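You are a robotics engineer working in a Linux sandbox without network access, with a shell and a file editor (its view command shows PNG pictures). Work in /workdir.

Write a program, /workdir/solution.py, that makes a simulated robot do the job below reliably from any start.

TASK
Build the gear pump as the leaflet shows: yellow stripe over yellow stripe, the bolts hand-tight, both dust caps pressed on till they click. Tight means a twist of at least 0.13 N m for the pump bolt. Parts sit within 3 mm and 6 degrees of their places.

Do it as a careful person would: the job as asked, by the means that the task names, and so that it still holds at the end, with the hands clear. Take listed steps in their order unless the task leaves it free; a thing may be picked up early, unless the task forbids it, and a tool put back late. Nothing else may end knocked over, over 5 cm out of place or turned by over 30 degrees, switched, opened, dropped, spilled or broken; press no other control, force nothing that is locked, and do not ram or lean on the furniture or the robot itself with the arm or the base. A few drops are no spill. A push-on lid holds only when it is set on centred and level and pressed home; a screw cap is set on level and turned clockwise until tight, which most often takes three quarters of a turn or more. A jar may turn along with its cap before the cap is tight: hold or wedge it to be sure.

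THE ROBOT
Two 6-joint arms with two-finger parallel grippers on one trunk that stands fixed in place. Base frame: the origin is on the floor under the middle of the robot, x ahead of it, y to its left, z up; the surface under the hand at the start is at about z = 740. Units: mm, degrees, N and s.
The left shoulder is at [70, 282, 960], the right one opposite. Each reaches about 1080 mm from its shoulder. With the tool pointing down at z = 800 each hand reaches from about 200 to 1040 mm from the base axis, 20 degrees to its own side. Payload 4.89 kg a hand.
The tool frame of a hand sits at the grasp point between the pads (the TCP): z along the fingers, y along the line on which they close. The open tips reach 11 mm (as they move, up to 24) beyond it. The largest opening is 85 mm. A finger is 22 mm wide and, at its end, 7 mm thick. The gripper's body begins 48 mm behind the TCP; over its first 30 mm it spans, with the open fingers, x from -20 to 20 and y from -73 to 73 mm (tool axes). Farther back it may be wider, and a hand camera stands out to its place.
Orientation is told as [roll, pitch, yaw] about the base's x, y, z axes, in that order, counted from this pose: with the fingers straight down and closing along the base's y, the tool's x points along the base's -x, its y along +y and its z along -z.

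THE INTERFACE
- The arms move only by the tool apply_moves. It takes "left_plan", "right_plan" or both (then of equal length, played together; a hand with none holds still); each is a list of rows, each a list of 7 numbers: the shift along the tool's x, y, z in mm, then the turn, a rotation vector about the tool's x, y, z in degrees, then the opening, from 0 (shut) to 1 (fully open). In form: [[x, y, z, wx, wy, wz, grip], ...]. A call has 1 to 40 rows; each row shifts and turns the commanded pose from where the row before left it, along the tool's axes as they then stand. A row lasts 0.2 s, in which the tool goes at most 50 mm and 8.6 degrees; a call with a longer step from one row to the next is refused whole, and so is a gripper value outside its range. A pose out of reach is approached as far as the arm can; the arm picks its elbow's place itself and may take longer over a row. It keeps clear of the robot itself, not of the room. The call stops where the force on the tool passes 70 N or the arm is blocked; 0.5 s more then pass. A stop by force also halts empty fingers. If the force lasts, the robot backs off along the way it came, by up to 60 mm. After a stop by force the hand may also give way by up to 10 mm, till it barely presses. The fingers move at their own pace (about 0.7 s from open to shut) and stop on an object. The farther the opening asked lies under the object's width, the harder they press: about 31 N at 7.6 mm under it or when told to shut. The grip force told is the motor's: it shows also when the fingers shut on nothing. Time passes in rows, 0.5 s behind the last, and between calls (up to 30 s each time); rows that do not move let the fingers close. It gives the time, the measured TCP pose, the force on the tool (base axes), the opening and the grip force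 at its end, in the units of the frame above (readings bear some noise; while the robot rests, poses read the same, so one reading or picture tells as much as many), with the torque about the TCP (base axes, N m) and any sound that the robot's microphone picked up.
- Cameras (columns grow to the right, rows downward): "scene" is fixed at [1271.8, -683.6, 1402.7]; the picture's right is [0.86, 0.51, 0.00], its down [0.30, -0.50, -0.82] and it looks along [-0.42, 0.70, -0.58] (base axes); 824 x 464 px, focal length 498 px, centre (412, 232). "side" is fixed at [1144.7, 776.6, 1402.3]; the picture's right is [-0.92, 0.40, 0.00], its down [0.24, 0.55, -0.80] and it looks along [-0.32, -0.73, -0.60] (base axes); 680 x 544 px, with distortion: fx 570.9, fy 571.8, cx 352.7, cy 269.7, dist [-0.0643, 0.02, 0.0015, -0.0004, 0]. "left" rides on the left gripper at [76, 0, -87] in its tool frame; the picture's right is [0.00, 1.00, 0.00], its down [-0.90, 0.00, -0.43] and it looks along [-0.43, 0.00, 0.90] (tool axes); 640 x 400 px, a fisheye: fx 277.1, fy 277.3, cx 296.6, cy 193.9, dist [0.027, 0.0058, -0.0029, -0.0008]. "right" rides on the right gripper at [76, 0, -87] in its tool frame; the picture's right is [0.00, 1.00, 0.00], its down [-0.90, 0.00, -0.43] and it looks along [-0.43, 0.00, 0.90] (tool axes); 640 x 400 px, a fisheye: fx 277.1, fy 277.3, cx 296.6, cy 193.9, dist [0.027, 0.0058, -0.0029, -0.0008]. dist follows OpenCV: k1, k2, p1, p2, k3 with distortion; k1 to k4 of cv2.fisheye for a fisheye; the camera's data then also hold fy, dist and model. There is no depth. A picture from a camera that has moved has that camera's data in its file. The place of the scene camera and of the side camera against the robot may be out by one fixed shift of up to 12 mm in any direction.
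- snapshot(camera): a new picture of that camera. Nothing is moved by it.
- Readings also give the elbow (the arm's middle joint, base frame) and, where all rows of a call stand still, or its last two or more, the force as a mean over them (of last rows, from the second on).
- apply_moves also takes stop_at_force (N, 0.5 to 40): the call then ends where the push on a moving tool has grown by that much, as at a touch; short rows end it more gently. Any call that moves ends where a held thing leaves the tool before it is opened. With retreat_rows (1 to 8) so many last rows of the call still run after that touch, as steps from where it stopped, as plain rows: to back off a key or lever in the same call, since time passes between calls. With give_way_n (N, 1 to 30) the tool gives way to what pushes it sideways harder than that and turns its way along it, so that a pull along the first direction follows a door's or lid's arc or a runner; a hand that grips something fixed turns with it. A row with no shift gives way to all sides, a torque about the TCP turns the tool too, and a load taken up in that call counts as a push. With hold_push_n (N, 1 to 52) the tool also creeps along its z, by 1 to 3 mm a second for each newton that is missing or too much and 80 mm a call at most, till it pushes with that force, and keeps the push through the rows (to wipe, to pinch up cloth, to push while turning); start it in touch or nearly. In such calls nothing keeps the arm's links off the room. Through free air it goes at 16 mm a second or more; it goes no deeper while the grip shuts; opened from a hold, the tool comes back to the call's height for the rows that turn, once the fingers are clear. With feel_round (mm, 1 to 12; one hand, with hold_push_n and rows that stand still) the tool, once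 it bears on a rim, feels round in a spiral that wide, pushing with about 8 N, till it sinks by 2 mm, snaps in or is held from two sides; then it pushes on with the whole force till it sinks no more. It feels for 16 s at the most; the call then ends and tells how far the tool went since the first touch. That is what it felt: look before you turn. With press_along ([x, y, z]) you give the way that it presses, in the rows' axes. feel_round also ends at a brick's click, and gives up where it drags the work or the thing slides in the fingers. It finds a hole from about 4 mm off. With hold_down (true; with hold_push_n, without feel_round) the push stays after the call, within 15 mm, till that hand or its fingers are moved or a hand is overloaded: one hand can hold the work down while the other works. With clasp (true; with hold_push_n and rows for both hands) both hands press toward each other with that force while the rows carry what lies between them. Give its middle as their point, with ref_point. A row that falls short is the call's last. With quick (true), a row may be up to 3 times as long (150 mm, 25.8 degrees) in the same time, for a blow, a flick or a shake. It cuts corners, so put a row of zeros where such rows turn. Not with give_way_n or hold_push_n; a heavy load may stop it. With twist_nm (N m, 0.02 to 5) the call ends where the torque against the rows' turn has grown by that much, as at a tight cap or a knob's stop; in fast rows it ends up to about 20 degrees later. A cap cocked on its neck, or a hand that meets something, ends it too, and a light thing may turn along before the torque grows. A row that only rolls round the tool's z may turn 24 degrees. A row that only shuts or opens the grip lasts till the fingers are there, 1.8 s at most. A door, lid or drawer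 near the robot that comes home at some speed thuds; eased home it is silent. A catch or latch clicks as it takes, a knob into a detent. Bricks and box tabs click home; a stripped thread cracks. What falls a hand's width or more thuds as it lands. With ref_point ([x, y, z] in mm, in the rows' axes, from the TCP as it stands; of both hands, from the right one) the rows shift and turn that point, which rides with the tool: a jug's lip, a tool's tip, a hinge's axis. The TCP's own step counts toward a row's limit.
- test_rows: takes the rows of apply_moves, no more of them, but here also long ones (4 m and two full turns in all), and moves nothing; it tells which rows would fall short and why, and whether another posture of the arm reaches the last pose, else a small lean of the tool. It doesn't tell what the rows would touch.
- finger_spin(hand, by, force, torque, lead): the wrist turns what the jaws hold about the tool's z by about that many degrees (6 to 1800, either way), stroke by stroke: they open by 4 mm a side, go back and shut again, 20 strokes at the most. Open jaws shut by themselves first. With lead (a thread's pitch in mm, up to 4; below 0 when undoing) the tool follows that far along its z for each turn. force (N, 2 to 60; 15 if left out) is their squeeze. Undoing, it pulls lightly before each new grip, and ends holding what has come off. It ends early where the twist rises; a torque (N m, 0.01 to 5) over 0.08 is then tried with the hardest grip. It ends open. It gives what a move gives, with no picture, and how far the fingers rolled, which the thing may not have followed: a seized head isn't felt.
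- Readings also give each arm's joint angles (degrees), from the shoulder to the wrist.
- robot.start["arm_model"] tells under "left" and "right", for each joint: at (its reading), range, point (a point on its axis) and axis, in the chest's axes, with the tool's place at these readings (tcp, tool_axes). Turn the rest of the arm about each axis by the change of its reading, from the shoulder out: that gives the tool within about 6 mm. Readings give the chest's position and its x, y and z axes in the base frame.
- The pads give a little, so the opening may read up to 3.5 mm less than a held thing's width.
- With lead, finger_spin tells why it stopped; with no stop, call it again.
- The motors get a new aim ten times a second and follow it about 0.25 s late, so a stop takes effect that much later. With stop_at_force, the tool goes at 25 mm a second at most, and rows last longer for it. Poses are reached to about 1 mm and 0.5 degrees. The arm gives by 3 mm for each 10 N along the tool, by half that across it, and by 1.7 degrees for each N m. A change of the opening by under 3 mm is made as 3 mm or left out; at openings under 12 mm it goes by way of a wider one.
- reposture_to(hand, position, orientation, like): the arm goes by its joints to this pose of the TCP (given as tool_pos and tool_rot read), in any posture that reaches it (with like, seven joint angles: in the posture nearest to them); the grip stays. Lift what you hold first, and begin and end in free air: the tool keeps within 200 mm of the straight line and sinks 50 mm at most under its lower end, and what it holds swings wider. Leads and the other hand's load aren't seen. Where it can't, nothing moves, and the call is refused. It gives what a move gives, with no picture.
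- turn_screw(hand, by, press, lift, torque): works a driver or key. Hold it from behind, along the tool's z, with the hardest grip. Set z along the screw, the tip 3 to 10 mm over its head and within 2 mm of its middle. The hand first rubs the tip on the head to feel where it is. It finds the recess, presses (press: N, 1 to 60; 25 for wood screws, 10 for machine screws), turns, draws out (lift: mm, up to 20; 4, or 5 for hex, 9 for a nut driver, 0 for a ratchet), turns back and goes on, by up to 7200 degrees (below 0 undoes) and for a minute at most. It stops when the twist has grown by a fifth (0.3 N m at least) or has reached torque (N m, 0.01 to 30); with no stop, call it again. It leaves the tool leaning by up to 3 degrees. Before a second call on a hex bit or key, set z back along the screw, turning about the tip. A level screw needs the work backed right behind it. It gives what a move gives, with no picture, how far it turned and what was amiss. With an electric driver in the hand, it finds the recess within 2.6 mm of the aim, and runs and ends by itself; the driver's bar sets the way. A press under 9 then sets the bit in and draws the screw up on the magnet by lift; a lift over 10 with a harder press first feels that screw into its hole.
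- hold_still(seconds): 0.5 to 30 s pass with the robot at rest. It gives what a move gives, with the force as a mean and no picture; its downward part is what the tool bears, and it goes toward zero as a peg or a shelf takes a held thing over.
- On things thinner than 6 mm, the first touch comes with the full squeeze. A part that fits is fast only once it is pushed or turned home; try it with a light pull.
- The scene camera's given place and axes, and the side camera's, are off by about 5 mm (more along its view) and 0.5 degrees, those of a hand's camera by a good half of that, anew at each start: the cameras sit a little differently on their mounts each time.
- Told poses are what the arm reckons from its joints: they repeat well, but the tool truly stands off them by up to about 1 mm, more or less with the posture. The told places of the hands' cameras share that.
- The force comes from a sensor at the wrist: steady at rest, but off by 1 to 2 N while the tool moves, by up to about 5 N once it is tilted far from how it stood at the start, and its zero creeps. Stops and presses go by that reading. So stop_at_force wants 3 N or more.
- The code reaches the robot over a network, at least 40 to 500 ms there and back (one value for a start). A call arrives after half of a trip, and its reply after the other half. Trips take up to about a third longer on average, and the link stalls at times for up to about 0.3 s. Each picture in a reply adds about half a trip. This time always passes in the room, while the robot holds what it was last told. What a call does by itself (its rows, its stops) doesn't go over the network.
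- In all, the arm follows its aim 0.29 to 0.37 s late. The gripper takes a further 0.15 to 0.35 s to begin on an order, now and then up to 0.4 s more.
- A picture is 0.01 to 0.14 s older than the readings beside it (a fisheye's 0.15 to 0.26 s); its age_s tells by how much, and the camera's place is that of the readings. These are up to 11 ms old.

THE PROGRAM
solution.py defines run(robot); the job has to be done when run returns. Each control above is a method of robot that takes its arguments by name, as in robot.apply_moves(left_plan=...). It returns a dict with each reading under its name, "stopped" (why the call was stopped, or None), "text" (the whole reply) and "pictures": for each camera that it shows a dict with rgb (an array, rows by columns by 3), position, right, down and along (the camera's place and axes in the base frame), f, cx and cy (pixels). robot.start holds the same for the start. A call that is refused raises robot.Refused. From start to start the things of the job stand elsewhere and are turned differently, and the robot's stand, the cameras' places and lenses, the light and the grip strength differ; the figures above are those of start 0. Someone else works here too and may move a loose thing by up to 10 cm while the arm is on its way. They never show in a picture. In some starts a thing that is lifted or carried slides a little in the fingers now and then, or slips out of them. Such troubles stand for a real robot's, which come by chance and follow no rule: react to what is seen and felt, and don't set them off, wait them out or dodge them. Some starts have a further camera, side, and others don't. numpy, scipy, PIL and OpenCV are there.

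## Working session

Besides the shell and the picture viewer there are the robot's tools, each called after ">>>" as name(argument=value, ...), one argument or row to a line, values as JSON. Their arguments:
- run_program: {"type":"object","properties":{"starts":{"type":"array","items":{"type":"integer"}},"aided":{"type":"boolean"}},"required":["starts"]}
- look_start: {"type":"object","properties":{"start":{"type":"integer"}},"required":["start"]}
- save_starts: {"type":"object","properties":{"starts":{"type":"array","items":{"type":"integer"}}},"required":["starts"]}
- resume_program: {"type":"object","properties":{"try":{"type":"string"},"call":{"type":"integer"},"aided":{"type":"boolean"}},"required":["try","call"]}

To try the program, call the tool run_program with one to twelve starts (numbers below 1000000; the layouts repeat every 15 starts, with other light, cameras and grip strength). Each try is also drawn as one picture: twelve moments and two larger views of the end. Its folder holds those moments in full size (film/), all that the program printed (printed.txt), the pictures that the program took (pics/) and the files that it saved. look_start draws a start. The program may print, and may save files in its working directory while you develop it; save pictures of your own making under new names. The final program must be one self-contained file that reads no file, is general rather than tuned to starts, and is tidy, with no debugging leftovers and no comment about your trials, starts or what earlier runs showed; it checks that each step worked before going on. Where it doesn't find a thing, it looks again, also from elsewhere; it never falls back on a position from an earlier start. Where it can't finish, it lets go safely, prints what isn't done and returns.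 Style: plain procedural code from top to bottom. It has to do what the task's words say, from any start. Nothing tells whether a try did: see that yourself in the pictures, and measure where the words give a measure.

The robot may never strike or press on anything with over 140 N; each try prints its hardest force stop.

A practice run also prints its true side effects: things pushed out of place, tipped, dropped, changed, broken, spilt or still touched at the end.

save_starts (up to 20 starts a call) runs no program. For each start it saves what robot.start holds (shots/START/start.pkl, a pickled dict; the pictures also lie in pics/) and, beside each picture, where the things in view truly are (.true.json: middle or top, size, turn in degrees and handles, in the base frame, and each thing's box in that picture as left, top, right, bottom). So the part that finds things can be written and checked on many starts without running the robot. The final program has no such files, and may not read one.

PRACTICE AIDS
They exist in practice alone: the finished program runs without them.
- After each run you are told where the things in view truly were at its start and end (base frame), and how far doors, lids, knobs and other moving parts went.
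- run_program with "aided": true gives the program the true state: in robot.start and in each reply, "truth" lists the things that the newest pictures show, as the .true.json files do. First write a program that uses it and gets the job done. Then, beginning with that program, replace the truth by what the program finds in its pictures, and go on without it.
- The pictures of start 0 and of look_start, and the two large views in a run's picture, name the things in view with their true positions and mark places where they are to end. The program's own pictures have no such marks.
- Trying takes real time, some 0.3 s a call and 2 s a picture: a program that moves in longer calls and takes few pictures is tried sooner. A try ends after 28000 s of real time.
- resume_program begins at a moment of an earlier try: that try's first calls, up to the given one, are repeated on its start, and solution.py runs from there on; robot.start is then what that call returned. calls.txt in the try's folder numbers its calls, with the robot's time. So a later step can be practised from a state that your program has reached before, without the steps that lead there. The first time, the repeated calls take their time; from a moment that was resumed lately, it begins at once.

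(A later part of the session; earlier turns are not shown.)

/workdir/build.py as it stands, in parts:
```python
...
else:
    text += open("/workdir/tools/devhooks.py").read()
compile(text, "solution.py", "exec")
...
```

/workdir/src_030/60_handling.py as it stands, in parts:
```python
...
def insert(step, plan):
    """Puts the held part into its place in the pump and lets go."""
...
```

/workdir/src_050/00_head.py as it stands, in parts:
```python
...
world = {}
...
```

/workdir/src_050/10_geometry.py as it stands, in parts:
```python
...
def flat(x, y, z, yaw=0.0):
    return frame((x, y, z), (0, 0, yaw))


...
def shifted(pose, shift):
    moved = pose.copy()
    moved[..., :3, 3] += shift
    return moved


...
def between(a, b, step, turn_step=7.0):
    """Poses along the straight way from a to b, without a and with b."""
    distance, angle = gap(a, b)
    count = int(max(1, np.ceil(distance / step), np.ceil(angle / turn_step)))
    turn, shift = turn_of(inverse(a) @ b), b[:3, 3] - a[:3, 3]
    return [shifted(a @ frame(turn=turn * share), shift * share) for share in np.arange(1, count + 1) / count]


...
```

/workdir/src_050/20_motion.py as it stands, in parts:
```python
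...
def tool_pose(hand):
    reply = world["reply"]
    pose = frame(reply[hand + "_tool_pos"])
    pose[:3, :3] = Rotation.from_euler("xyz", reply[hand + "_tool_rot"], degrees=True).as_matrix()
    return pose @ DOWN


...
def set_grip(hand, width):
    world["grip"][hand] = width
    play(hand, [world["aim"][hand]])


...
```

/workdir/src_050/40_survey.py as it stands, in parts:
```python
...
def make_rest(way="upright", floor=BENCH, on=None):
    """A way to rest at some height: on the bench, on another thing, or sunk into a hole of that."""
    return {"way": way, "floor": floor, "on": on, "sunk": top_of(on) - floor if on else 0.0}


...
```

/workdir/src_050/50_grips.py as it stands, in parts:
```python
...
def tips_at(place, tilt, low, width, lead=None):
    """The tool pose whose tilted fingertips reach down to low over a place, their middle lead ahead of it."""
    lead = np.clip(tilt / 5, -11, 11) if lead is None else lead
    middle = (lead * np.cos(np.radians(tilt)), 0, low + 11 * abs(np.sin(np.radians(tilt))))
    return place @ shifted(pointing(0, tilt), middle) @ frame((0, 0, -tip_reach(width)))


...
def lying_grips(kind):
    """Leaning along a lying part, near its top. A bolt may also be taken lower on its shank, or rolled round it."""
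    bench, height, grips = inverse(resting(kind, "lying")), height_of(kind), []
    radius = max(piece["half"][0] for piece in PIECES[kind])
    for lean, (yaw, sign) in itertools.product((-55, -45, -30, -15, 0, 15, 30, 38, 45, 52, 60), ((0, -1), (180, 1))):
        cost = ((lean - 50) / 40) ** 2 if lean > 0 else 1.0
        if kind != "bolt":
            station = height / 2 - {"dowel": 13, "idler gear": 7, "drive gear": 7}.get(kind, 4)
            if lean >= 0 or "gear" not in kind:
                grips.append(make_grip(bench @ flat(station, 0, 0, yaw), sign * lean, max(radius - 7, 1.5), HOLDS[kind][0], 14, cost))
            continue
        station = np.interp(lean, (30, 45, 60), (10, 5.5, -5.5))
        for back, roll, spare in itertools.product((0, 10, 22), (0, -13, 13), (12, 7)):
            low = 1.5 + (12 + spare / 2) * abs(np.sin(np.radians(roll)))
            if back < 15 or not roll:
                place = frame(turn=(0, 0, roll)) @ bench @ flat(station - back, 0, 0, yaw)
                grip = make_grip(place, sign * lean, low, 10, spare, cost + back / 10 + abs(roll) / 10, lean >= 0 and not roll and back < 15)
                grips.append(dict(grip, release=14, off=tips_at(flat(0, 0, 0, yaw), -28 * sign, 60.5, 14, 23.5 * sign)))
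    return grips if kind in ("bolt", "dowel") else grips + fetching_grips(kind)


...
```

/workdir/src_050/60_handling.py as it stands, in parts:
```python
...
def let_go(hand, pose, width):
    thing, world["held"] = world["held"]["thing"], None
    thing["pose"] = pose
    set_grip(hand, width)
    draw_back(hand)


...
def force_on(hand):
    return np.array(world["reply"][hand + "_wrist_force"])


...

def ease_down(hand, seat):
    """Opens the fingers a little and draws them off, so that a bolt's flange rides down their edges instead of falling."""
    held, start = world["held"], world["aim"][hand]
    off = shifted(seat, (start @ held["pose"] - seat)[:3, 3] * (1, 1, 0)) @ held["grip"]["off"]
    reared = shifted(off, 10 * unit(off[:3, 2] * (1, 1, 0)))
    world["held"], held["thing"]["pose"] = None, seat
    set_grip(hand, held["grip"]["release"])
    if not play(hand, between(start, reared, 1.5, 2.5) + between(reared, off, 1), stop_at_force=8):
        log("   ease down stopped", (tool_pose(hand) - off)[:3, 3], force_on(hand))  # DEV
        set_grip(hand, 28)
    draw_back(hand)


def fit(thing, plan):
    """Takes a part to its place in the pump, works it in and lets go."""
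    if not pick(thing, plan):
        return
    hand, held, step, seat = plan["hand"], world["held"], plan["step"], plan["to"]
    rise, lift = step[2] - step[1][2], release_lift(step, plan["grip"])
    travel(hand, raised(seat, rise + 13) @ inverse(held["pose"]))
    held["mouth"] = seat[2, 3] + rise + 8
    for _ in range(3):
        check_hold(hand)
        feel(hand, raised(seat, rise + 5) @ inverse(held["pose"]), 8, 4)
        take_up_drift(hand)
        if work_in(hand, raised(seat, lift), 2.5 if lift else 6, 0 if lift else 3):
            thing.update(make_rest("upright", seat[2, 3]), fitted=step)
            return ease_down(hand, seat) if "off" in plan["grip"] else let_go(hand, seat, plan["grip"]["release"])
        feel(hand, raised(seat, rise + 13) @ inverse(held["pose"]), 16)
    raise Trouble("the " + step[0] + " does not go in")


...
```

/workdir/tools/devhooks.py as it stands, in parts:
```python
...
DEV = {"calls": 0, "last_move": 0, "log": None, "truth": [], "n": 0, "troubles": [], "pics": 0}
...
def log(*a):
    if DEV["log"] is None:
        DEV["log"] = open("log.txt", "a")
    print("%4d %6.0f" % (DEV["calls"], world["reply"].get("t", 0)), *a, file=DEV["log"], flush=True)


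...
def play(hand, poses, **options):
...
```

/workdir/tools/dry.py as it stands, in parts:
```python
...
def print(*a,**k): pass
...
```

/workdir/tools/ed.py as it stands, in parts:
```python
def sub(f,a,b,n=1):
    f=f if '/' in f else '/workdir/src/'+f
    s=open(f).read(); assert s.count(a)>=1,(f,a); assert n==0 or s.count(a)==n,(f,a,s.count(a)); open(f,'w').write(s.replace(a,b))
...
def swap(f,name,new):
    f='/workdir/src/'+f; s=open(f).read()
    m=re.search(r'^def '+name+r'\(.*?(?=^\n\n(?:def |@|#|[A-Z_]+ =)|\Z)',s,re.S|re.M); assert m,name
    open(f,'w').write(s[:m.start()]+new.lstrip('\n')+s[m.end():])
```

```bash
cd /workdir; cat > /tmp/e3.py <<'EOF'
import sys; sys.path.insert(0,'/workdir/tools')
from ed import *
sub('50_grips.py', "grips.append(dict(grip, release=14, off=tips_at(flat(0, 0, 0, yaw), -28 * sign, 60.5, 14, 23.5 * sign)))", "grips.append(dict(grip, release=28, off=tips_at(flat(0, 0, 0, yaw), -28 * sign, 60.7, 14, 12.7 * sign)))")
swap('60_handling.py', 'ease_down', '''
def ease_down(hand, seat):
    """Opens the fingers a little and draws them off, so that a bolt's flange rides down their edges instead of falling."""
    held, start = world["held"], world["aim"][hand]
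    off = shifted(seat, (start @ held["pose"] - seat)[:3, 3] * (1, 1, 0)) @ held["grip"]["off"]
    set_grip(hand, 14)
    play(hand, between(start, off, 1, 2), stop_at_force=16)
    log("   ease down", (tool_pose(hand) - off)[:3, 3], force_on(hand), world["reply"]["stopped"])  # DEV
''')
sub('60_handling.py', '''            thing.update(make_rest("upright", seat[2, 3]), fitted=step)
            return ease_down(hand, seat) if "off" in plan["grip"] else let_go(hand, seat, plan["grip"]["release"])
''', '''            if "off" in plan["grip"]:
                ease_down(hand, seat)
            thing.update(make_rest("upright", seat[2, 3]), fitted=step)
            return let_go(hand, seat, plan["grip"]["release"])
''')
EOF
python /tmp/e3.py; python build.py
cat > tools/t83.py <<'EOF'
import glob,re,numpy as np
n=0;runs=0
for f in sorted(glob.glob('/workdir/runs/0[2-5]*/log.txt')):
    T=open(f).read()
    if 'INJECT' in T or 'calibrated left' not in T: continue
    runs+=1
    m=re.search(r'calibrated left \[[^\]]*\] \[[^\]]*\] \[([^\]]*)\]',T); p=np.array(m.group(1).split(),float)
    L=T.splitlines()
    for i,l in enumerate(L):
        if 'held thing left the tool' in l:
            h=re.search(r'\[([^\]]*)\]\s*$',l)
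            nx=[x for x in L[i:i+400] if ' found ' in x or ' plan ' in x]
            if h and nx:
                hp=np.array(h.group(1).split(','),float)
                q=re.search(r'(found|plan) (\D+?) (?:lying|upright|upside down|on e\w+|\()?.*?\[([^\]]*)\]',nx[0])
                try: c=np.array(q.group(3).split(),float)
                except: continue
                d=(c-p)[[1,0]]
                n+=1
                if abs(d[0])<110 and abs(d[1])<75: print(f[14:26],q.group(2),'hand rel',(hp-p)[[1,0,2]].round(),'landed rel',d.round(),'z',c[2].round(), 'END 0 left' in T)
print(runs,'runs',n,'slips')
for f in sorted(glob.glob('/workdir/runs/0[2-5]*/log.txt')):
    T=open(f).read()
    if 'INJECT' in T: continue
    k=0
    for l in T.splitlines():
        k+=' plan ' in l
        m=re.search(r'(close in.*?|shove:) moved ([\d.]+)',l)
        if (m and float(m.group(2))>25): print(f[14:26],'plan',k,re.sub(' +',' ',l)[:130])
EOF
python tools/t83.py
```

```text
2521 lines
027_start15/ wear hand rel [-78.  49. 132.] landed rel [-79.  70.] z 744.0 True
034_start75/ drive hand rel [-25.   2. 137.] landed rel [-15.   0.] z 803.0 True
051_start160 dowel hand rel [ 81.   7. 122.] landed rel [104.  20.] z 765.0 True
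051_start160 dowel hand rel [ 63.   6. 135.] landed rel [79. 13.] z 773.0 True
76 runs 50 slips
027_start15/ plan 2  134 284 close in 22 upright [ 949.85 -374.22 750. ] moved 92.8 0.0 true [ 951. -374. 750.]
030_start36/ plan 20  639 1872 close in 55.0 upside down [778.08 41.8 749. ] moved 80.8 0.0 true [778. 41. 749.]
030_start43/ plan 1  108 235 close in 55.0 lying [906.85 127.57 751.15] moved 58.8 178.1 true [829. -50. 747.]
030_start43/ plan 16  420 946 close in 55.0 lying [619.1 263.03 747.78] moved 88.9 179.9 true [829. -50. 747.]
034_start76/ plan 24  751 2118 close in 55.0 upright [655.78 257.66 749. ] moved 73.9 0.0 true [656. 257. 749.]
034_start88/ plan 1  109 210 close in 55.0 lying [896.07 127.26 751.25] moved 28.5 9.1 true [829. -50. 747.]
046_start132 plan 19  603 1756 close in 22 upright [874.69 136.56 749. ] moved 62.4 0.0 true [875. 137. 749.]
046_start133 plan 1  108 212 close in 55.0 lying [906.73 126.92 752.26] moved 58.9 178.7 true [829. -50. 747.] tilt 85
046_start133 plan 12  327 668 close in 55.0 upright [896.67 230.13 750. ] moved 87.7 0.0 true [897. 230. 750.]
046_start133 plan 16  398 819 close in 55.0 lying [620.27 261.9 747.78] moved 87.8 179.9 true [829. -50. 747.] tilt 85
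046_start135 plan 10  331 767 close in 55.0 upright [ 698.22 -168.06 750. ] moved 90.8 0.0 true [ 697. -168. 750.]
046_start136 plan 14  365 828 shove: moved 96.1 1.0 true [1082. 257. 751.]
046_start137 plan 9  298 652 close in 55.0 upright [ 665.88 -295.21 751. ] moved 54.4 1.1 true [ 666. -295. 751.]
046_start138 plan 1  139 315 shove: moved 74.5 175.2 true [769. 208. 747.] tilt 85
046_start138 plan 11  339 803 close in 55.0 upright [996.15 216.08 751. ] moved 63.7 0.5 true [996. 215. 751.]
047_start145 plan 11  335 685 close in 55.0 upright [ 742.59 -152.36 761. ] moved 74.3 6.7 true [ 742. -152. 761.]
047_start146 plan 3  192 467 close in 22 upright [ 954.75 -150.68 750. ] moved 56.1 0.0 true [ 954. -151. 750.]
047_start148 plan 1  108 228 close in 55.0 lying [905.23 126.34 752.26] moved 56.9 179.0 true [829. -50. 747.] tilt 85
047_start148 plan 17  460 1003 close in 55.0 lying [614.78 261.77 747.78] moved 87.6 176.4 true [829. -50. 747.] tilt 85
047_start151 plan 6  216 472 close in 55.0 upright [750.88 -98.68 750. ] moved 82.6 0.0 true [750. -97. 750.]
047_start153 plan 1  110 261 shove: moved 77.7 176.8 true [769. 208. 747.] tilt 85
047_start154 plan 11  341 679 close in 55.0 upright [1087.22 -420.46 761. ] moved 99.9 0.2 true [1088. -420. 761.]
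051_start156 plan 20  643 1781 close in 22 upright [690.09 7.07 749. ] moved 52.8 0.0 true [690. 7. 749.]
051_start160 plan 4  224 414 close in 22 upright [869.94 166.42 773. ] moved 39.4 0.0 true [860. 204. 765.]
051_start160 plan 12  402 751 close in 55.0 upright [ 592.21 -116.8 751. ] moved 98.8 0.6 true [ 592. -116. 751.]
051_start163 plan 1  109 249 close in 55.0 lying [906.1 126.89 752.26] moved 58.2 179.8 true [829. -50. 747.] tilt 85
051_start163 plan 15  417 1008 close in 55.0 lying [619.72 262.11 747.78] moved 88.0 179.7 true [829. -50. 747.] tilt 85
051_start166 plan 1  127 286 shove: moved 81.3 2.7 true [1171. 139. 751.]
```

```bash
cd /workdir; sed -E 's/ +/ /g' runs/051_start163/log.txt | grep -v "  map" | awk '$1>=105 && $1<=135 || $1>=410 && $1<=432' | cut -c1-150; grep "map bolt" runs/051_start163/log.txt
```

```text
 105 214 leaflet [(array([1079., 181.]), np.float32(0.49), np.float64(0.67)), (array([1040., 155.]), np.float32(0.28), np.float64(0.25)), (array([1172
 105 214 map leaflet foot [1087.61 180.67 743. ] -93 0.00
 105 214 map leaflet [1078.62 181.07 877. ] -93 0.00
 105 214 map base [840.39 99.91 771.02] -90 0.56
 105 214 map low rack [ 930.79 -105.06 762.5 ] 90 0.71
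 105 214 map tall rack [950.49 314.82 770. ] 90 0.69
 105 214 map wear plate [864.77 397.96 753. ] 87 0.76
 105 214 map housing [663.42 4.92 751. ] 95 0.67
 105 214 map cover [1025.77 -332.47 761. ] -94 0.45
 105 214 map plate stand [864.77 397.96 744.25] 87 0.00
 105 214 map clutter [1202. -463. 864.5] 0 0.00
 105 214 map clutter [1208. 663. 864.5] 0 0.00
 105 214 map rail [407. 0. 784.] 0 0.00
 105 214 map rail [1295. 0. 784.] 0 0.00
 105 214 map idler gear [950.99 331.82 813. ] 0 0.44
 105 214 map dowel [949.49 240.32 799. ] 0 0.30
 105 214 map dowel [950.99 280.82 799. ] 0 0.28
 105 214 map red cap [ 759.95 -364.06 749. ] 0 0.56
 105 214 map blue cap [735.43 0.5 749. ] 0 0.55
 105 214 map bushing [774.82 320.59 750. ] 0 0.29
 105 214 map bushing [707.13 127.48 750. ] 0 0.28
 105 214 map bushing [810.28 244.17 750. ] 0 0.27
 105 214 map bushing [753.34 211.34 750. ] 0 0.25
 105 214 map bolt [ 864.13 -381.13 747.78] 171 0.57
 105 214 map bolt [829.42 -49.81 747.78] 152 0.52
 105 214 map bolt [ 822.15 -126.52 747.78] 57 0.51
 105 214 map bolt [923.64 126.03 751.25] 178 0.47
 105 214 map drive gear [626.45 165.58 790. ] 0 0.44
 106 229 STEP -1 bushing cpu 26
 106 229 plan bolt [923.64 126.03 751.25] lying fetch left tilt 8 cost 3.9 lying [601. 342.09 744.6 ]
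 109 249 guess bolt lying 740.0 [924. 125.7 751.3] -4 ev 0.42 share 0.42
 109 249 guess bolt lying 740.0 [925.7 126.2 747.8] -1 ev 0.42 share 0.33
 109 249 guess bolt lying 740.0 [906.1 126.9 752.3] 178 ev 0.50 share 0.78
 109 249 guess bolt lying 740.0 [905.5 126.9 752.3] -3 ev 0.43 share 0.58
 109 249 close in 55.0 lying [906.1 126.89 752.26] moved 58.2 179.8 true [829. -50. 747.] tilt 85
 109 249 plan bolt [906.1 126.89 752.26] lying fetch left tilt 8 cost 5.2 lying [620. 212. 744.6]
 112 265 guess bolt lying 740.0 [908.9 126.5 752.3] 177 ev 0.52 share 0.69
 112 265 guess bolt lying 740.0 [910.1 126.3 752.3] 178 ev 0.51 share 0.71
 112 265 close in 55.0 lying [908.88 126.45 752.26] moved 2.9 0.4 true [829. -50. 747.] tilt 85
 115 271 guess bolt lying 740.0 [910.8 126.6 752.3] 177 ev 0.45 share 0.75
 115 271 guess bolt lying 740.0 [910.8 126.4 752.3] 178 ev 0.45 share 0.73
 115 271 close in 22 lying [910.76 126.63 752.26] moved 4.7 0.7 true [829. -50. 747.] tilt 85
 117 276 gripped 9.2 [0.2 0.1 1.4]
 119 278 fit gripped [-0.11 -0.24 0.01] share 0.75
 119 278 slip [0.12 0.08 0.41] [-0.01 -0.09 -0.05]
 123 292 felt left 1.5 force [-0.6 0.2 1.1] moment [0.02 0. 0.03] off [ 0.3 -0.3] stopped in row 10 (left hand): the force on the tool changed by as m
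 125 296 STEP 0 bushing cpu 65
 125 296 plan bushing [707.13 127.48 750. ] upright fit left tilt 0 cost 1.4 [840.38 115.41 790.02]
 128 320 guess bushing upright 740.0 [706.3 127.2 750. ] 0 ev 0.60 share 0.82
 128 320 guess bushing upright 740.0 [706.3 127.2 750. ] 0 ev 0.61 share 0.84
 128 320 close in 55.0 upright [706.31 127.2 750. ] moved 0.9 0.0 true [706. 128. 750.]
 131 326 guess bushing upright 740.0 [706. 127.6 750. ] 0 ev 0.62 share 0.71
 131 326 guess bushing upright 740.0 [706. 127.7 750. ] -0 ev 0.62 share 0.71
 131 326 close in 22 upright [706.04 127.64 750. ] moved 1.1 0.0 true [706. 128. 750.]
 133 331 gripped 20.0 [0. 0. 0.6]
 135 332 fit gripped [-0.19 0.24 -0. ] share 0.72
 135 332 slip [-0.31 0.16 0.57] [-0.1 0.1 -0.1]
 413 994 cover [ 0.6 0.26 -0.12] [-0.02 0.01 -0. ] share 0.87
 413 994 cover stripe 0.46 0.07
 414 996 STEP 11 bolt cpu 123
 414 996 plan bolt [620. 249.87 747.78] lying fit left tilt 60 cost 2.1 [821.62 141.3 802.02]
 417 1008 guess bolt lying 740.0 [619.6 250.9 747.8] 91 ev 0.45 share 0.43
 417 1008 guess bolt lying 740.0 [619.7 262.1 747.8] -90 ev 0.51 share 0.75
 417 1008 guess bolt lying 740.0 [619.5 261.1 747.8] 91 ev 0.41 share 0.40
 417 1008 close in 55.0 lying [619.72 262.11 747.78] moved 88.0 179.7 true [829. -50. 747.] tilt 85
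 417 1008 plan bolt [619.72 262.11 747.78] lying fit left tilt 60 cost 2.1 [821.62 141.3 802.02]
 420 1022 guess bolt lying 740.0 [620.3 261.8 747.8] -90 ev 0.65 share 0.84
 420 1022 guess bolt lying 740.0 [620.4 261.8 747.8] -90 ev 0.65 share 0.83
 420 1022 guess bolt lying 740.0 [620.2 261.6 747.8] 91 ev 0.41 share 0.45
 420 1022 close in 55.0 lying [620.35 261.84 747.78] moved 0.7 0.0 true [829. -50. 747.] tilt 85
 423 1028 guess bolt lying 740.0 [620.4 261.3 747.8] -90 ev 0.53 share 0.75
 423 1028 guess bolt lying 740.0 [620.4 261.3 747.8] -90 ev 0.53 share 0.75
 423 1028 guess bolt lying 740.0 [620.4 261. 747.8] 89 ev 0.40 share 0.49
 423 1028 close in 22 lying [620.36 261.34 747.78] moved 1.0 0.1 true [829. -50. 747.] tilt 85
 425 1033 gripped 9.2 [-0.2 0.2 -0.2]
 427 1034 fit gripped [-0.03 0.76 -0.05] share 0.70
 427 1034 slip [-0.13 0.39 0.32] [-0.4 -0.2 0.06]
 431 1044 in hand [-0.1 -0.01 -0.01 -0.03 0. ] 0.60 wide [-0.3 -0.06 -0.05 0.27 -0. ] 0.68 width 9.2
 431 1044 true in hand: world [ 7.79 -191.42 -165.59] tool [ -71.37 -110.07 216.59] tilt 85 
 105    214   map bolt [ 864.13 -381.13  747.78] 171 0.57
 105    214   map bolt [829.42 -49.81 747.78] 152 0.52
 105    214   map bolt [ 822.15 -126.52  747.78] 57 0.51
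 105    214   map bolt [923.64 126.03 751.25] 178 0.47
```

```bash
cd /workdir; cat src/40_survey.py
```

```text
# ---------------------------------------------------------------- mapping the bench

def named(*kinds):
    return [thing for thing in world["things"] if thing["kind"] in kinds]


def fitted_part(step):
    return next((thing for thing in world["things"] if thing["fitted"] == step), None)


def survey():
    """Views of the whole bench from high above it, from other places each time."""
    inward, world["surveys"] = 20 * (world["surveys"] % 3), world["surveys"] + 1
    tour = [(560, 500, 1060, 0, 0), (420, 435, 1060, 0, 0), (660, 140, 1060, 0, 0), (800, 140, 1040, 0, 0), (830, 420, 1040, 0, 0),
            (850, 400, 1030, 12, 90), (900, 380, 1000, 25, 160), (870, 150, 1000, 25, 170)]
    views = []
    for (hand, side), (x, y, z, lean, yaw) in itertools.product(SIDE.items(), tour):
        travel(hand, frame((x - inward, side * (y - inward), z + inward / 2), (0, -lean, 0)) @ pointing(-side * yaw, 0))
        views.append(look(hand))
    return views


def stands_over(thing, point, piece=0, margin=0.0):
    """Whether a point lies over one of a level thing's pieces."""
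    local, piece = carry(inverse(thing["pose"]), point), thing["pieces"][piece]
    return (abs(local - piece["middle"])[:2] < piece["half"][:2] + margin).all()


def make_rest(way="upright", floor=BENCH, on=None):
    """A way to rest at some height: on the bench, on another thing, or sunk into a hole of that."""
    return {"way": way, "floor": floor, "on": on, "sunk": top_of(on) - floor if on else 0.0}


def candidate(kind, rest, pose, score):
    """A thing as it was matched; what lies on the bench may rest on the base's foot plate."""
    if rest["floor"] == BENCH and kind in COUNTS:
        ends = carry(pose, [(0, 0, 3), (0, 0, 0.85 * height_of(kind))])
        low, high = (FOOT_PLATE * any(stands_over(base, end, 1) for base in named("base")) for end in ends)
        pose = raised(turned(pose, np.degrees((high - low) / length(ends[1] - ends[0])) * np.cross(pose[:3, 2], UP), ends[0]), low)
    return dict(make_thing(kind, pose), score=score, **rest)


def ruled_out(thing):
    return any((other["kind"], other["way"]) == (thing["kind"], thing["way"]) and length(middle_of(other) - middle_of(thing)) < 6
               for other in world["ruled out"])


def can_be(thing, neighbours):
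    """Whether a thing could rest so: well on its support, not inside another, and not where the fingers found nothing."""
    axis = carry(thing["pose"], thing["middle"] + np.linspace(0.1, 0.45, 5)[:, None] * height_of(thing["kind"]) * UP)
    low, high = world["bench"]
    return (((axis[:, :2] > low + 30) & (axis[:, :2] < high - 30)).all() and distance_to(neighbours, axis).min() > 0
            and (not thing["on"] or stands_over(thing["on"], middle_of(thing), 0, -16 if thing["sunk"] else 2))
            and not any(stands_over(other, axis[0], 0, 30) for other in named("clutter"))
            and not any(stands_over(other, axis[0]) for other in named("leaflet foot")) and not ruled_out(thing))


def add_found(chart, kind, rest):
    """Adds the best matches to the map, till the kit's count is reached, and takes them out of the chart."""
    found = []
    for score, pose in matches(chart, kind, rest["way"], rest["floor"])[:60]:
        thing = candidate(kind, rest, pose, score)
        if len(named(kind)) < COUNTS.get(kind, 1) and can_be(thing, world["things"]):
            world["things"].append(thing)
            found.append(thing)
    blank_out(chart, found)
    return found


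def carve(views, places):
    """Steps of boxes, the lowest first, that enclose what stands on these places: it ends where a view shows the mat behind."""
    chart, pieces = make_chart(views, places.min(0) - 10, places.max(0) + 10, 2), []
    layers = [ndimage.binary_opening(layer(chart, "no mat", BENCH + z) > 0.6, iterations=2) for z in range(6, 250, 6)]
    tops = 6 * np.cumprod(layers, 0).sum(0)
    low, high = np.full(2, np.inf), np.full(2, -np.inf)
    for z in range(tops.max(), 0, -6):
        solid = chart["places"][tops >= z]
        if ((solid < low) | (solid > high)).any():
            low, high = np.minimum(low, solid.min(0)), np.maximum(high, solid.max(0))
            pieces.insert(0, slab(None, *(high - low), 0, z + 3, 1, (low + high) / 2))
    return pieces


def add_clutter(chart, views):
    """Whatever else covers a good patch of the mat is an obstacle, unless it may be a plate that is still missing."""
    seen = sum(weight for _, weight in laid_views(chart, BENCH + 2)) > 0.05
    places = np.dstack([chart["places"], np.full(seen.shape, BENCH + 2)])
    low, high = world["bench"]
    unknown = seen & (layer(chart, "mat", BENCH + 2) < 0.35) & (distance_to(world["things"], places) > 20)
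    unknown &= ((chart["places"] > low + 10) & (chart["places"] < high - 10)).all(-1)
    patches, count = ndimage.label(ndimage.binary_opening(unknown, np.ones((7, 7))))
    for index in range(1, count + 1):
        pieces = carve(views, chart["places"][patches == index])
        if pieces and (2 * pieces[-1]["half"][2] > 70 or len(named(*PLATES)) == len(PLATES)):
            world["things"].append(make_thing("clutter", flat(0, 0, BENCH), pieces))


def add_leaflet(chart, views):
    """The leaflet's foot hides the mat all over its size, and the leaflet faces the bench's middle."""
    grid, feet = [(x, y, 0) for x in range(-190, 191, 20) for y in range(-80, 81, 20)], []
    for score, pose in matches(chart, "leaflet foot", "upright", BENCH):
        hidden = layer(dict(chart, places=carry(pose, grid)[None, :, :2], layers={}), "no mat", BENCH + 6).mean()
        pose = pose @ flat(0, 0, 0, 180 * ((world["bench"].mean(0) - pose[:2, 3]) @ pose[:2, 1] > 0))
        feet.append(candidate("leaflet foot", make_rest(), pose, score * hidden ** 4))
    feet = sorted((foot for foot in feet if can_be(foot, [])), key=lambda foot: -foot["score"])[:4]
    fits = [fit_resting(make_thing("leaflet", foot["pose"] @ frame(*LEAFLET_ON_FOOT)), views, [], 4, spans=(6, 4, 3, 2)) for foot in feet]
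    if not fits:
        raise Trouble("the leaflet is not to be seen")
    log("leaflet", [(pose[:2, 3].round(), round(foot["score"], 2), round(share, 2)) for foot, (pose, share) in zip(feet, fits)])  # DEV
    pose = fits[np.argmax([foot["score"] * share for foot, (_, share) in zip(feet, fits)])][0]
    world["things"] += [make_thing("leaflet foot", pose @ inverse(frame(*LEAFLET_ON_FOOT))), dict(make_thing("leaflet", pose), home=pose[:3, 3])]


def map_large_things(views):
    """Begins the map anew with the bench and room for a rail along its edges, the leaflet, the base, the racks, the plates and the clutter."""
    coarse = make_chart(views, (320, -820), (1380, 820), 6)
    patches = ndimage.label(ndimage.binary_opening(layer(coarse, "mat", BENCH + 2) > 0.4, iterations=2))[0]
    mat = coarse["places"][patches == 1 + np.argmax(np.bincount(patches.ravel(), minlength=2)[1:])]
    if len(mat) < 1000:
        raise Trouble("the bench is not to be seen")
    world["bench"], world["things"] = np.percentile(mat, (0.5, 99.5), axis=0), []
    add_leaflet(coarse, views)
    chart = make_chart(views, *world["bench"], 2.5)
    blank_out(chart, world["things"])
    for kind in ("base", "low rack", "tall rack", *PLATES):
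        for thing in add_found(chart, kind, make_rest(floor=BENCH + SHELVES.get(kind, 0))):
            thing["pose"] = fit_resting(thing, views, others(thing), 5)[0]
    for plate in named("wear plate"):
        world["things"].append(make_thing("plate stand", raised(plate["pose"], -SHELVES["wear plate"])))
    if not named("base"):
        raise Trouble("the pump's base is not to be seen")
    blank_out(coarse, world["things"])
    add_clutter(coarse, views)
    world["things"] += [make_thing("rail", flat(x, 0, BENCH), [slab(None, 70, 1800, 0, 88)]) for x in world["bench"][:, 0] + (-45, 45)]


def map_small_things(views):
    """Adds the small parts, as they stand in the rack or on the bench."""
    for rack in named("tall rack"):
        chart = make_chart(views, middle_of(rack)[:2] - 115, middle_of(rack)[:2] + 115, 1.5)
        for kind in ("idler gear", "dowel"):
            add_found(chart, kind, make_rest("upright", BENCH + SHELVES[kind], rack))
    chart = make_chart(views, *world["bench"], 2.5)
    blank_out(chart, world["things"])
    for kind in ("red cap", "blue cap", "bushing", "bolt", "drive gear"):
        for thing in add_found(chart, kind, make_rest("lying" if kind == "bolt" else "upright")):
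            thing["pose"] = fit_resting(thing, views, others(thing), 2, spans=(3, 2, 1.5))[0]


# ---------------------------------------------------------------- calibration

def varied_poses(hand, point, count):
    """Tool poses that show a point from sides, heights and parts of the picture as unlike as can be."""
    settings = np.array(list(itertools.product(range(0, 360, 30), (-30, -12, 0, 25), (-45, 0, 45), (62, 90, 135))), float)
    poses = np.array([shifted(pointing(yaw, tilt), point) @ frame((-10, aside, -far)) for yaw, tilt, aside, far in settings])
    able = strain(hand, poses, 85, obstacles(hand)) < 1.5
    if able.sum() < count:
        raise Trouble("the pump's base is out of reach")
    settings, poses = settings[able], poses[able]
    traits = np.c_[poses[:, :3, 0], 2 * poses[:, :2, 2], settings[:, 2] / 90, settings[:, 3] / 70]
    chosen = [0]
    while len(chosen) < count:
        chosen.append(np.argmax(length(traits[:, None] - traits[chosen]).min(1)))
    return sorted(poses[chosen], key=lambda pose: joints_for(hand, pose)[5])


def fit_mount(base, views):
    """Fits the camera's seat on the hand and the base's pose together. Gives how well they suit, and both."""
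    mount, pose = np.eye(4), base["pose"]

    def scene(numbers):
        seat = mount @ frame(numbers[:3], numbers[3:6])
        return [(dict(view, mount=seat), pose @ flat(*numbers[6:])) for view in views]

    for spread, spans in ((6, (14, 10, 7, 5)), (4, (5, 4, 3, 2, 1.5, 1.5))):
        numbers, share = fit_edges(base, scene, [spread] * 3 + [0.4] * 3 + [spread, spread, 1, 2], spans)
        view, pose = scene(numbers)[0]
        mount = view["mount"]
    return share, mount, pose


def stripe_evidence(pose, views):
    """Above 0 where the views show the yellow stripe on the front of a base with this pose."""
    points = carry(pose, [(STRIPE_X + x, -29, z) for x in (-2, 0, 2) for z in (48, 52, 56)])
    total = 0.0
    for view in views:
        pixels, facing = project(view, points), unit(eye_of(view) - points[4]) @ -pose[:3, 1]
        total += max(facing - 0.12, 0) * (sample(view["free"], pixels) * (likeness(sample(view["rgb"], pixels), "yellow") - 0.1)).mean()
    return total


def calibrate():
    """Each hand looks at the base from many sides, to learn where its camera sits and where the pump stands."""
    base, views = named("base")[0], []
    for hand in ("right", "left"):
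        own = []
        for pose in varied_poses(hand, carry(base["pose"], (0, 0, 62)), 8):
            travel(hand, pose)
            own.append(look(hand))
        fits = [fit_mount(dict(base, pose=shifted(base["pose"], shift)), own) for shift in [0 * UP, *ring(8, 5)]]
        share, world["mount"][hand], world["pump"][hand] = max(fits, key=lambda one: one[0])
        log("calibrated", hand, world["mount"][hand][:3, 3], turn_of(world["mount"][hand]), world["pump"][hand][:3, 3], yaw_of(world["pump"][hand]), share)  # DEV
        if share < 0.7:
            raise Trouble("the cameras could not be calibrated")
        base["pose"], views = world["pump"][hand], views + own
    half_turn = flat(0, 0, 0, 180)
    log("stripe", stripe_evidence(base["pose"], views), stripe_evidence(base["pose"] @ half_turn, views))  # DEV
    if stripe_evidence(base["pose"] @ half_turn, views) > stripe_evidence(base["pose"], views):
        world["pump"] = {hand: pose @ half_turn for hand, pose in world["pump"].items()}


def learn_the_bench():
    """Maps the bench roughly, calibrates the cameras, and maps it again. Gives True when that has worked."""
    world["things"] = [make_thing("unknown", flat(850, 0, BENCH), [slab(None, 800, 1600, 0, 215)])]
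    views = survey()
    map_large_things(views)
    world["things"].append(make_thing("unknown", flat(850, 0, BENCH), [slab(None, 800, 1600, 0, 100)]))
    calibrate()
    for rack in named("tall rack"):
        views += [view for x in (-45, 45) for view in looks_at(carry(rack["pose"], (x, 0, 70)), 110, 1)]
    map_large_things(views)
    named("base")[0]["pose"] = world["pump"]["left"]
    map_small_things(views)
    return True


# ---------------------------------------------------------------- looking closely

def stands_out(kind, on):
    colours = PIECES[kind][0]["colour"], on["pieces"][0]["colour"] or "wood"
    return length(np.subtract(*(COLOURS[colour] for colour in colours))) > 0.42


def rests_of(kind):
    """All the ways in which a loose part may rest."""
    ways = ["upright"] + ["lying"] * (kind not in PLATES) + ["upside down"] * (kind in CAPS)
    tops = named("base", "tall rack", "low rack", "plate stand", *PLATES)
    tops += [make_thing("foot plate", base["pose"], base["pieces"][1:2]) for base in named("base")]
    rests = [make_rest(way) for way in ways]
    rests += [make_rest(way, top_of(on), on) for on in tops for way in ways if stands_out(kind, on)]
    return rests + [make_rest("upright", BENCH + SHELVES[kind], rack) for rack in named("tall rack") if kind in SHELVES and kind not in PLATES]


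def judge(guess, views, neighbours, **freedom):
    """Fits a resting part to the views, and notes how well its colours and its outline then suit them."""
    pose, share = fit_resting(guess, views, neighbours, **freedom)
    colours = evidence(dict(guess, pose=pose), views, neighbours)
    if guess["sunk"] and PIECES[guess["kind"]][0]["colour"] == "grey":
        colours = max(colours, 0.25)
    if share * colours > 0.1: log("      guess", guess["kind"], guess["way"], guess["floor"], np.round(carry(pose, guess["middle"]), 1), "%.0f" % yaw_of(pose @ inverse(resting(guess["kind"], guess["way"]))), "ev %.2f share %.2f" % (colours, share))  # DEV
    return dict(guess, pose=pose, share=share, merit=share * colours)


def let_lean(guess, views, neighbours):
    """The guess itself or, where that suits the views clearly better, the same part leaning on something."""
    skin, best, fixed = skin_of(guess["kind"]), guess, [other for other in neighbours if other["kind"] not in COUNTS or other["fitted"]]
    turns = np.outer((0, 11, -11), np.cross(UP, guess["pose"][:3, 2])) if guess["way"] == "lying" else [0 * UP, *ring(11, 4, yaw_of(guess["pose"]))]
    for turn in turns if guess["way"] == "lying" or guess["kind"] in PLATES and not guess["fitted"] else []:
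        pose = turned(guess["pose"], turn, middle_of(guess))
        pose = raised(pose, guess["floor"] - carry(pose, skin)[:, 2].min())
        leaning = judge(dict(guess, pose=pose), views, neighbours, lift=3.0, spans=(8, 5, 3, 2, 1.5))
        points = carry(leaning["pose"], skin)
        depth = -min(points[:, 2].min() - BENCH, distance_to(fixed, points).min(), 0)
        differs = abs(points - carry(guess["pose"], skin))[:, 2].max() > 3
        if differs and depth < 2.5 and leaning["share"] > guess["share"] + 0.08 and leaning["merit"] > best["merit"]:
            best = dict(leaning, pose=raised(leaning["pose"], depth))
    return best


def seated_guesses(kind):
    """A part of this kind in each seat of the pump that is due for one and empty."""
    steps = itertools.takewhile(lambda step: step[0] == kind, world["steps"])
    return [dict(make_thing(kind, seat_pose(world["busy"], step)), way="upright", floor=BENCH + step[1][2], on=None,
                 sunk=step[2] - step[1][2], score=0.0, fitted=step) for step in steps if not fitted_part(step)]


def guesses_for(kind, rests, views, middle, reach, neighbours):
    """Where within reach of a place the views may show a part of this kind, the likeliest first."""
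    guesses = []
    for (floor, _), alike in itertools.groupby(rests, lambda rest: (rest["floor"], id(rest["on"]))):
        alike, low, high = list(alike), middle[:2] - reach, middle[:2] + reach
        if alike[0]["on"]:
            corners = carry(alike[0]["on"]["pose"], alike[0]["on"]["corners"])[:, :2]
            low, high = np.maximum(low, corners.min(0) - 40), np.minimum(high, corners.max(0) + 40)
        if (high - low).min() < 50:
            continue
        chart = make_chart(views, low, high, 1.5 if (high - low).max() < 300 else 2.5)
        blank_out(chart, [other for other in neighbours if top_of(other) > floor + alike[0]["sunk"] + 1])
        for rest in alike:
            found = [candidate(kind, rest, pose, score) for score, pose in matches(chart, kind, rest["way"], floor)[:60]]
            found = [guess for guess in found if can_be(guess, neighbours)][:2 if rest["on"] else 5]
            if rest["way"] == "lying" or kind == "cover":
                found += [dict(guess, pose=end_for_end(guess)) for guess in found]
            guesses += [judge(guess, views, neighbours) for guess in found]
    return sorted(guesses, key=lambda guess: -guess["merit"])


def tumbled_guesses(kind, views, middle, reach, neighbours):
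    """Where a plate may have come to rest any way up: on the bench, against something, or on top of the pump."""
    base, found, guesses = named("base")[0], [], []
    turns = [(0, 0, 0)] + [tuple(angle * axis) for angle in np.arange(22.5, 181 if kind == "cover" else 91, 22.5) for axis in np.eye(3)[:2]]
    for place, extent, floors, most in ((middle, reach, [0], 180), (middle_of(base), 130, (24, 48, 72, 96), 45)):
        chart = make_chart(views, place[:2] - extent, place[:2] + extent, 4.0)
        for floor, turn in itertools.product(floors, [turn for turn in turns if max(turn) <= most]):
            alike = [dict(make_thing(kind, pose), score=score, **make_rest(way_of(pose))) for score, pose in matches(chart, kind, turn, BENCH + floor)[:20]]
            found += [guess for guess in alike if can_be(guess, neighbours)][:2]
    for first in sorted(found, key=lambda guess: -guess["score"])[:24]:
        other = first["pose"] @ flat(0, 0, 0, 180) if first["way"] == "upright" else turned(first["pose"], 180 * UP, carry(first["pose"], 14 * UP))
        for pose in (first["pose"], other)[:1 + (kind == "cover")]:
            guess = judge(dict(first, pose=pose), views, neighbours, spread=5, lift=5, spans=(10, 7, 5, 3, 2, 1.5))
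            low = carry(guess["pose"], skin_of(kind))[:, 2].min()
            if low > BENCH - 3 and can_be(guess, neighbours):
                perch = {"on": base, "sunk": max(BENCH + 114 - low, 1)} if low > BENCH + FOOT_PLATE + 3 else {}
                guesses.append(dict(guess, pose=raised(guess["pose"], max(BENCH - low, 0)), floor=max(low, BENCH), **perch))
    return guesses


def all_guesses(kind, views, middle, reach):
    """The same for every way to rest, in the pump too."""
    seated = [judge(guess, views, world["things"], spread=0.7) for guess in seated_guesses(kind)
              if (abs(middle_of(guess)[:2] - middle[:2]) < reach).all() and not ruled_out(guess)]
    neighbours = [other for other in world["things"] if kind not in PLATES or other["fitted"] or other["kind"] not in SMALL]
    guesses = guesses_for(kind, rests_of(kind), views, middle, reach, neighbours)
    if kind in PLATES and not any(guess["merit"] > 0.3 and guess["share"] > 0.7 for guess in seated + guesses):
        guesses += tumbled_guesses(kind, views, middle, reach + 50, neighbours)
    return seated + [guess for guess in guesses if all(length(middle_of(guess) - middle_of(other)) > 4 for other in seated)]


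def spot(thing, view):
    """Follows a part in a close view, also where it has been pushed aside. Gives whether it shows."""
    neighbours, middle = others(thing), middle_of(thing)
    best = judge(thing, [view], neighbours)
    tumbled = thing["kind"] in PLATES and thing["way"] != "upright"
    if not thing["on"] and not (tumbled and best["merit"] > 0.17):
        for guess in guesses_for(thing["kind"], [make_rest(thing["way"], thing["floor"])], [view], middle, 130, neighbours)[:1]:
            rival = guess["share"] > best["share"] or length(middle_of(guess) - middle) > 25
            best = guess if rival and guess["merit"] > max(1.2 * best["merit"], 0.17) else best
    shows = best["merit"] > 0.12 or best["share"] > 0.8
    keep_view(view, best, best["pose"], "spot" if shows else "lost")  # DEV
    if shows:
        thing["pose"] = best["pose"]
    return shows


def likeliest(guesses):
    return sorted(guesses, key=lambda guess: -guess["merit"] - 0.3 * guess["score"] + 0.06 * bool(guess["on"]))


def best_guess(first, views):
    """What close views make of the place of a first guess."""
    guesses = likeliest(all_guesses(first["kind"], views, middle_of(first), 70))[:4]
    guesses += [] if first["fitted"] else [judge(first, views, world["things"])]
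    return max((let_lean(guess, views, world["things"]) for guess in guesses), key=lambda guess: guess["merit"], default=first)


def looks_round(guess, distance):
    """Views of a guessed part from three sides, with the arm kept clear of it."""
    world["things"].append(dict(guess, kind="unknown"))
    try:
        return looks_at(middle_of(guess), distance, 3)
    finally:
        world["things"] = others(*named("unknown"))


def confirm(guesses, count, least):
    """Looks at so many of the likeliest places from three sides each, and maps the part where it shows best. Gives it, or None."""
    places, finds = [], []
    for guess in likeliest(guesses):
        place = middle_of(guess)
        if len(places) < count and all(length(place - other) > 30 for other in places) and all(find["merit"] < 0.16 for find in finds):
            places.append(place)
            views = looks_round(guess, 90)
            best = best_guess(guess, views)
            for i, view in enumerate(views): keep_view(view, best, best["pose"], "found%d" % i)  # DEV
            log("   found", best["kind"], best["way"], best["floor"], middle_of(best), "axis", best["pose"][:3, 2], "merit %.2f share %.2f" % (best["merit"], best["share"]), bool(best["fitted"]), true_near(best))  # DEV
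            finds += [dict(best, confirmed=True)] if best["merit"] > least and best["share"] > 0.42 else []
    found = max(finds, key=lambda find: find["merit"], default=None)
    world["things"] += [found] if found else []
    return found


def search_everywhere(kind):
    """Looks for a part all over the bench, from other places each time. Gives it, or None."""
    places = [(x, y, BENCH) for y in (-300, 0, 300) for x in (720, 960)] + ring(60, 5)[world["surveys"] % 5]
    views = survey() + [view for place in places for view in looks_at(place, 200, 1)]
    middle = world["bench"].mean(0)
    found = confirm(all_guesses(kind, views, middle, world["bench"][1] - middle), 6, 0.08)
    if not found:
        world["ruled out"] = []
    return found


def search_near(thing):
    """Takes a part off the map, and looks for it round its last place, then farther off. Gives it, or None."""
    kind, middle = thing["kind"], middle_of(thing)
    world["things"] = others(thing)
    return confirm(all_guesses(kind, looks_round(thing, 200), middle, 260), 3, 0.16) or search_everywhere(kind)
```

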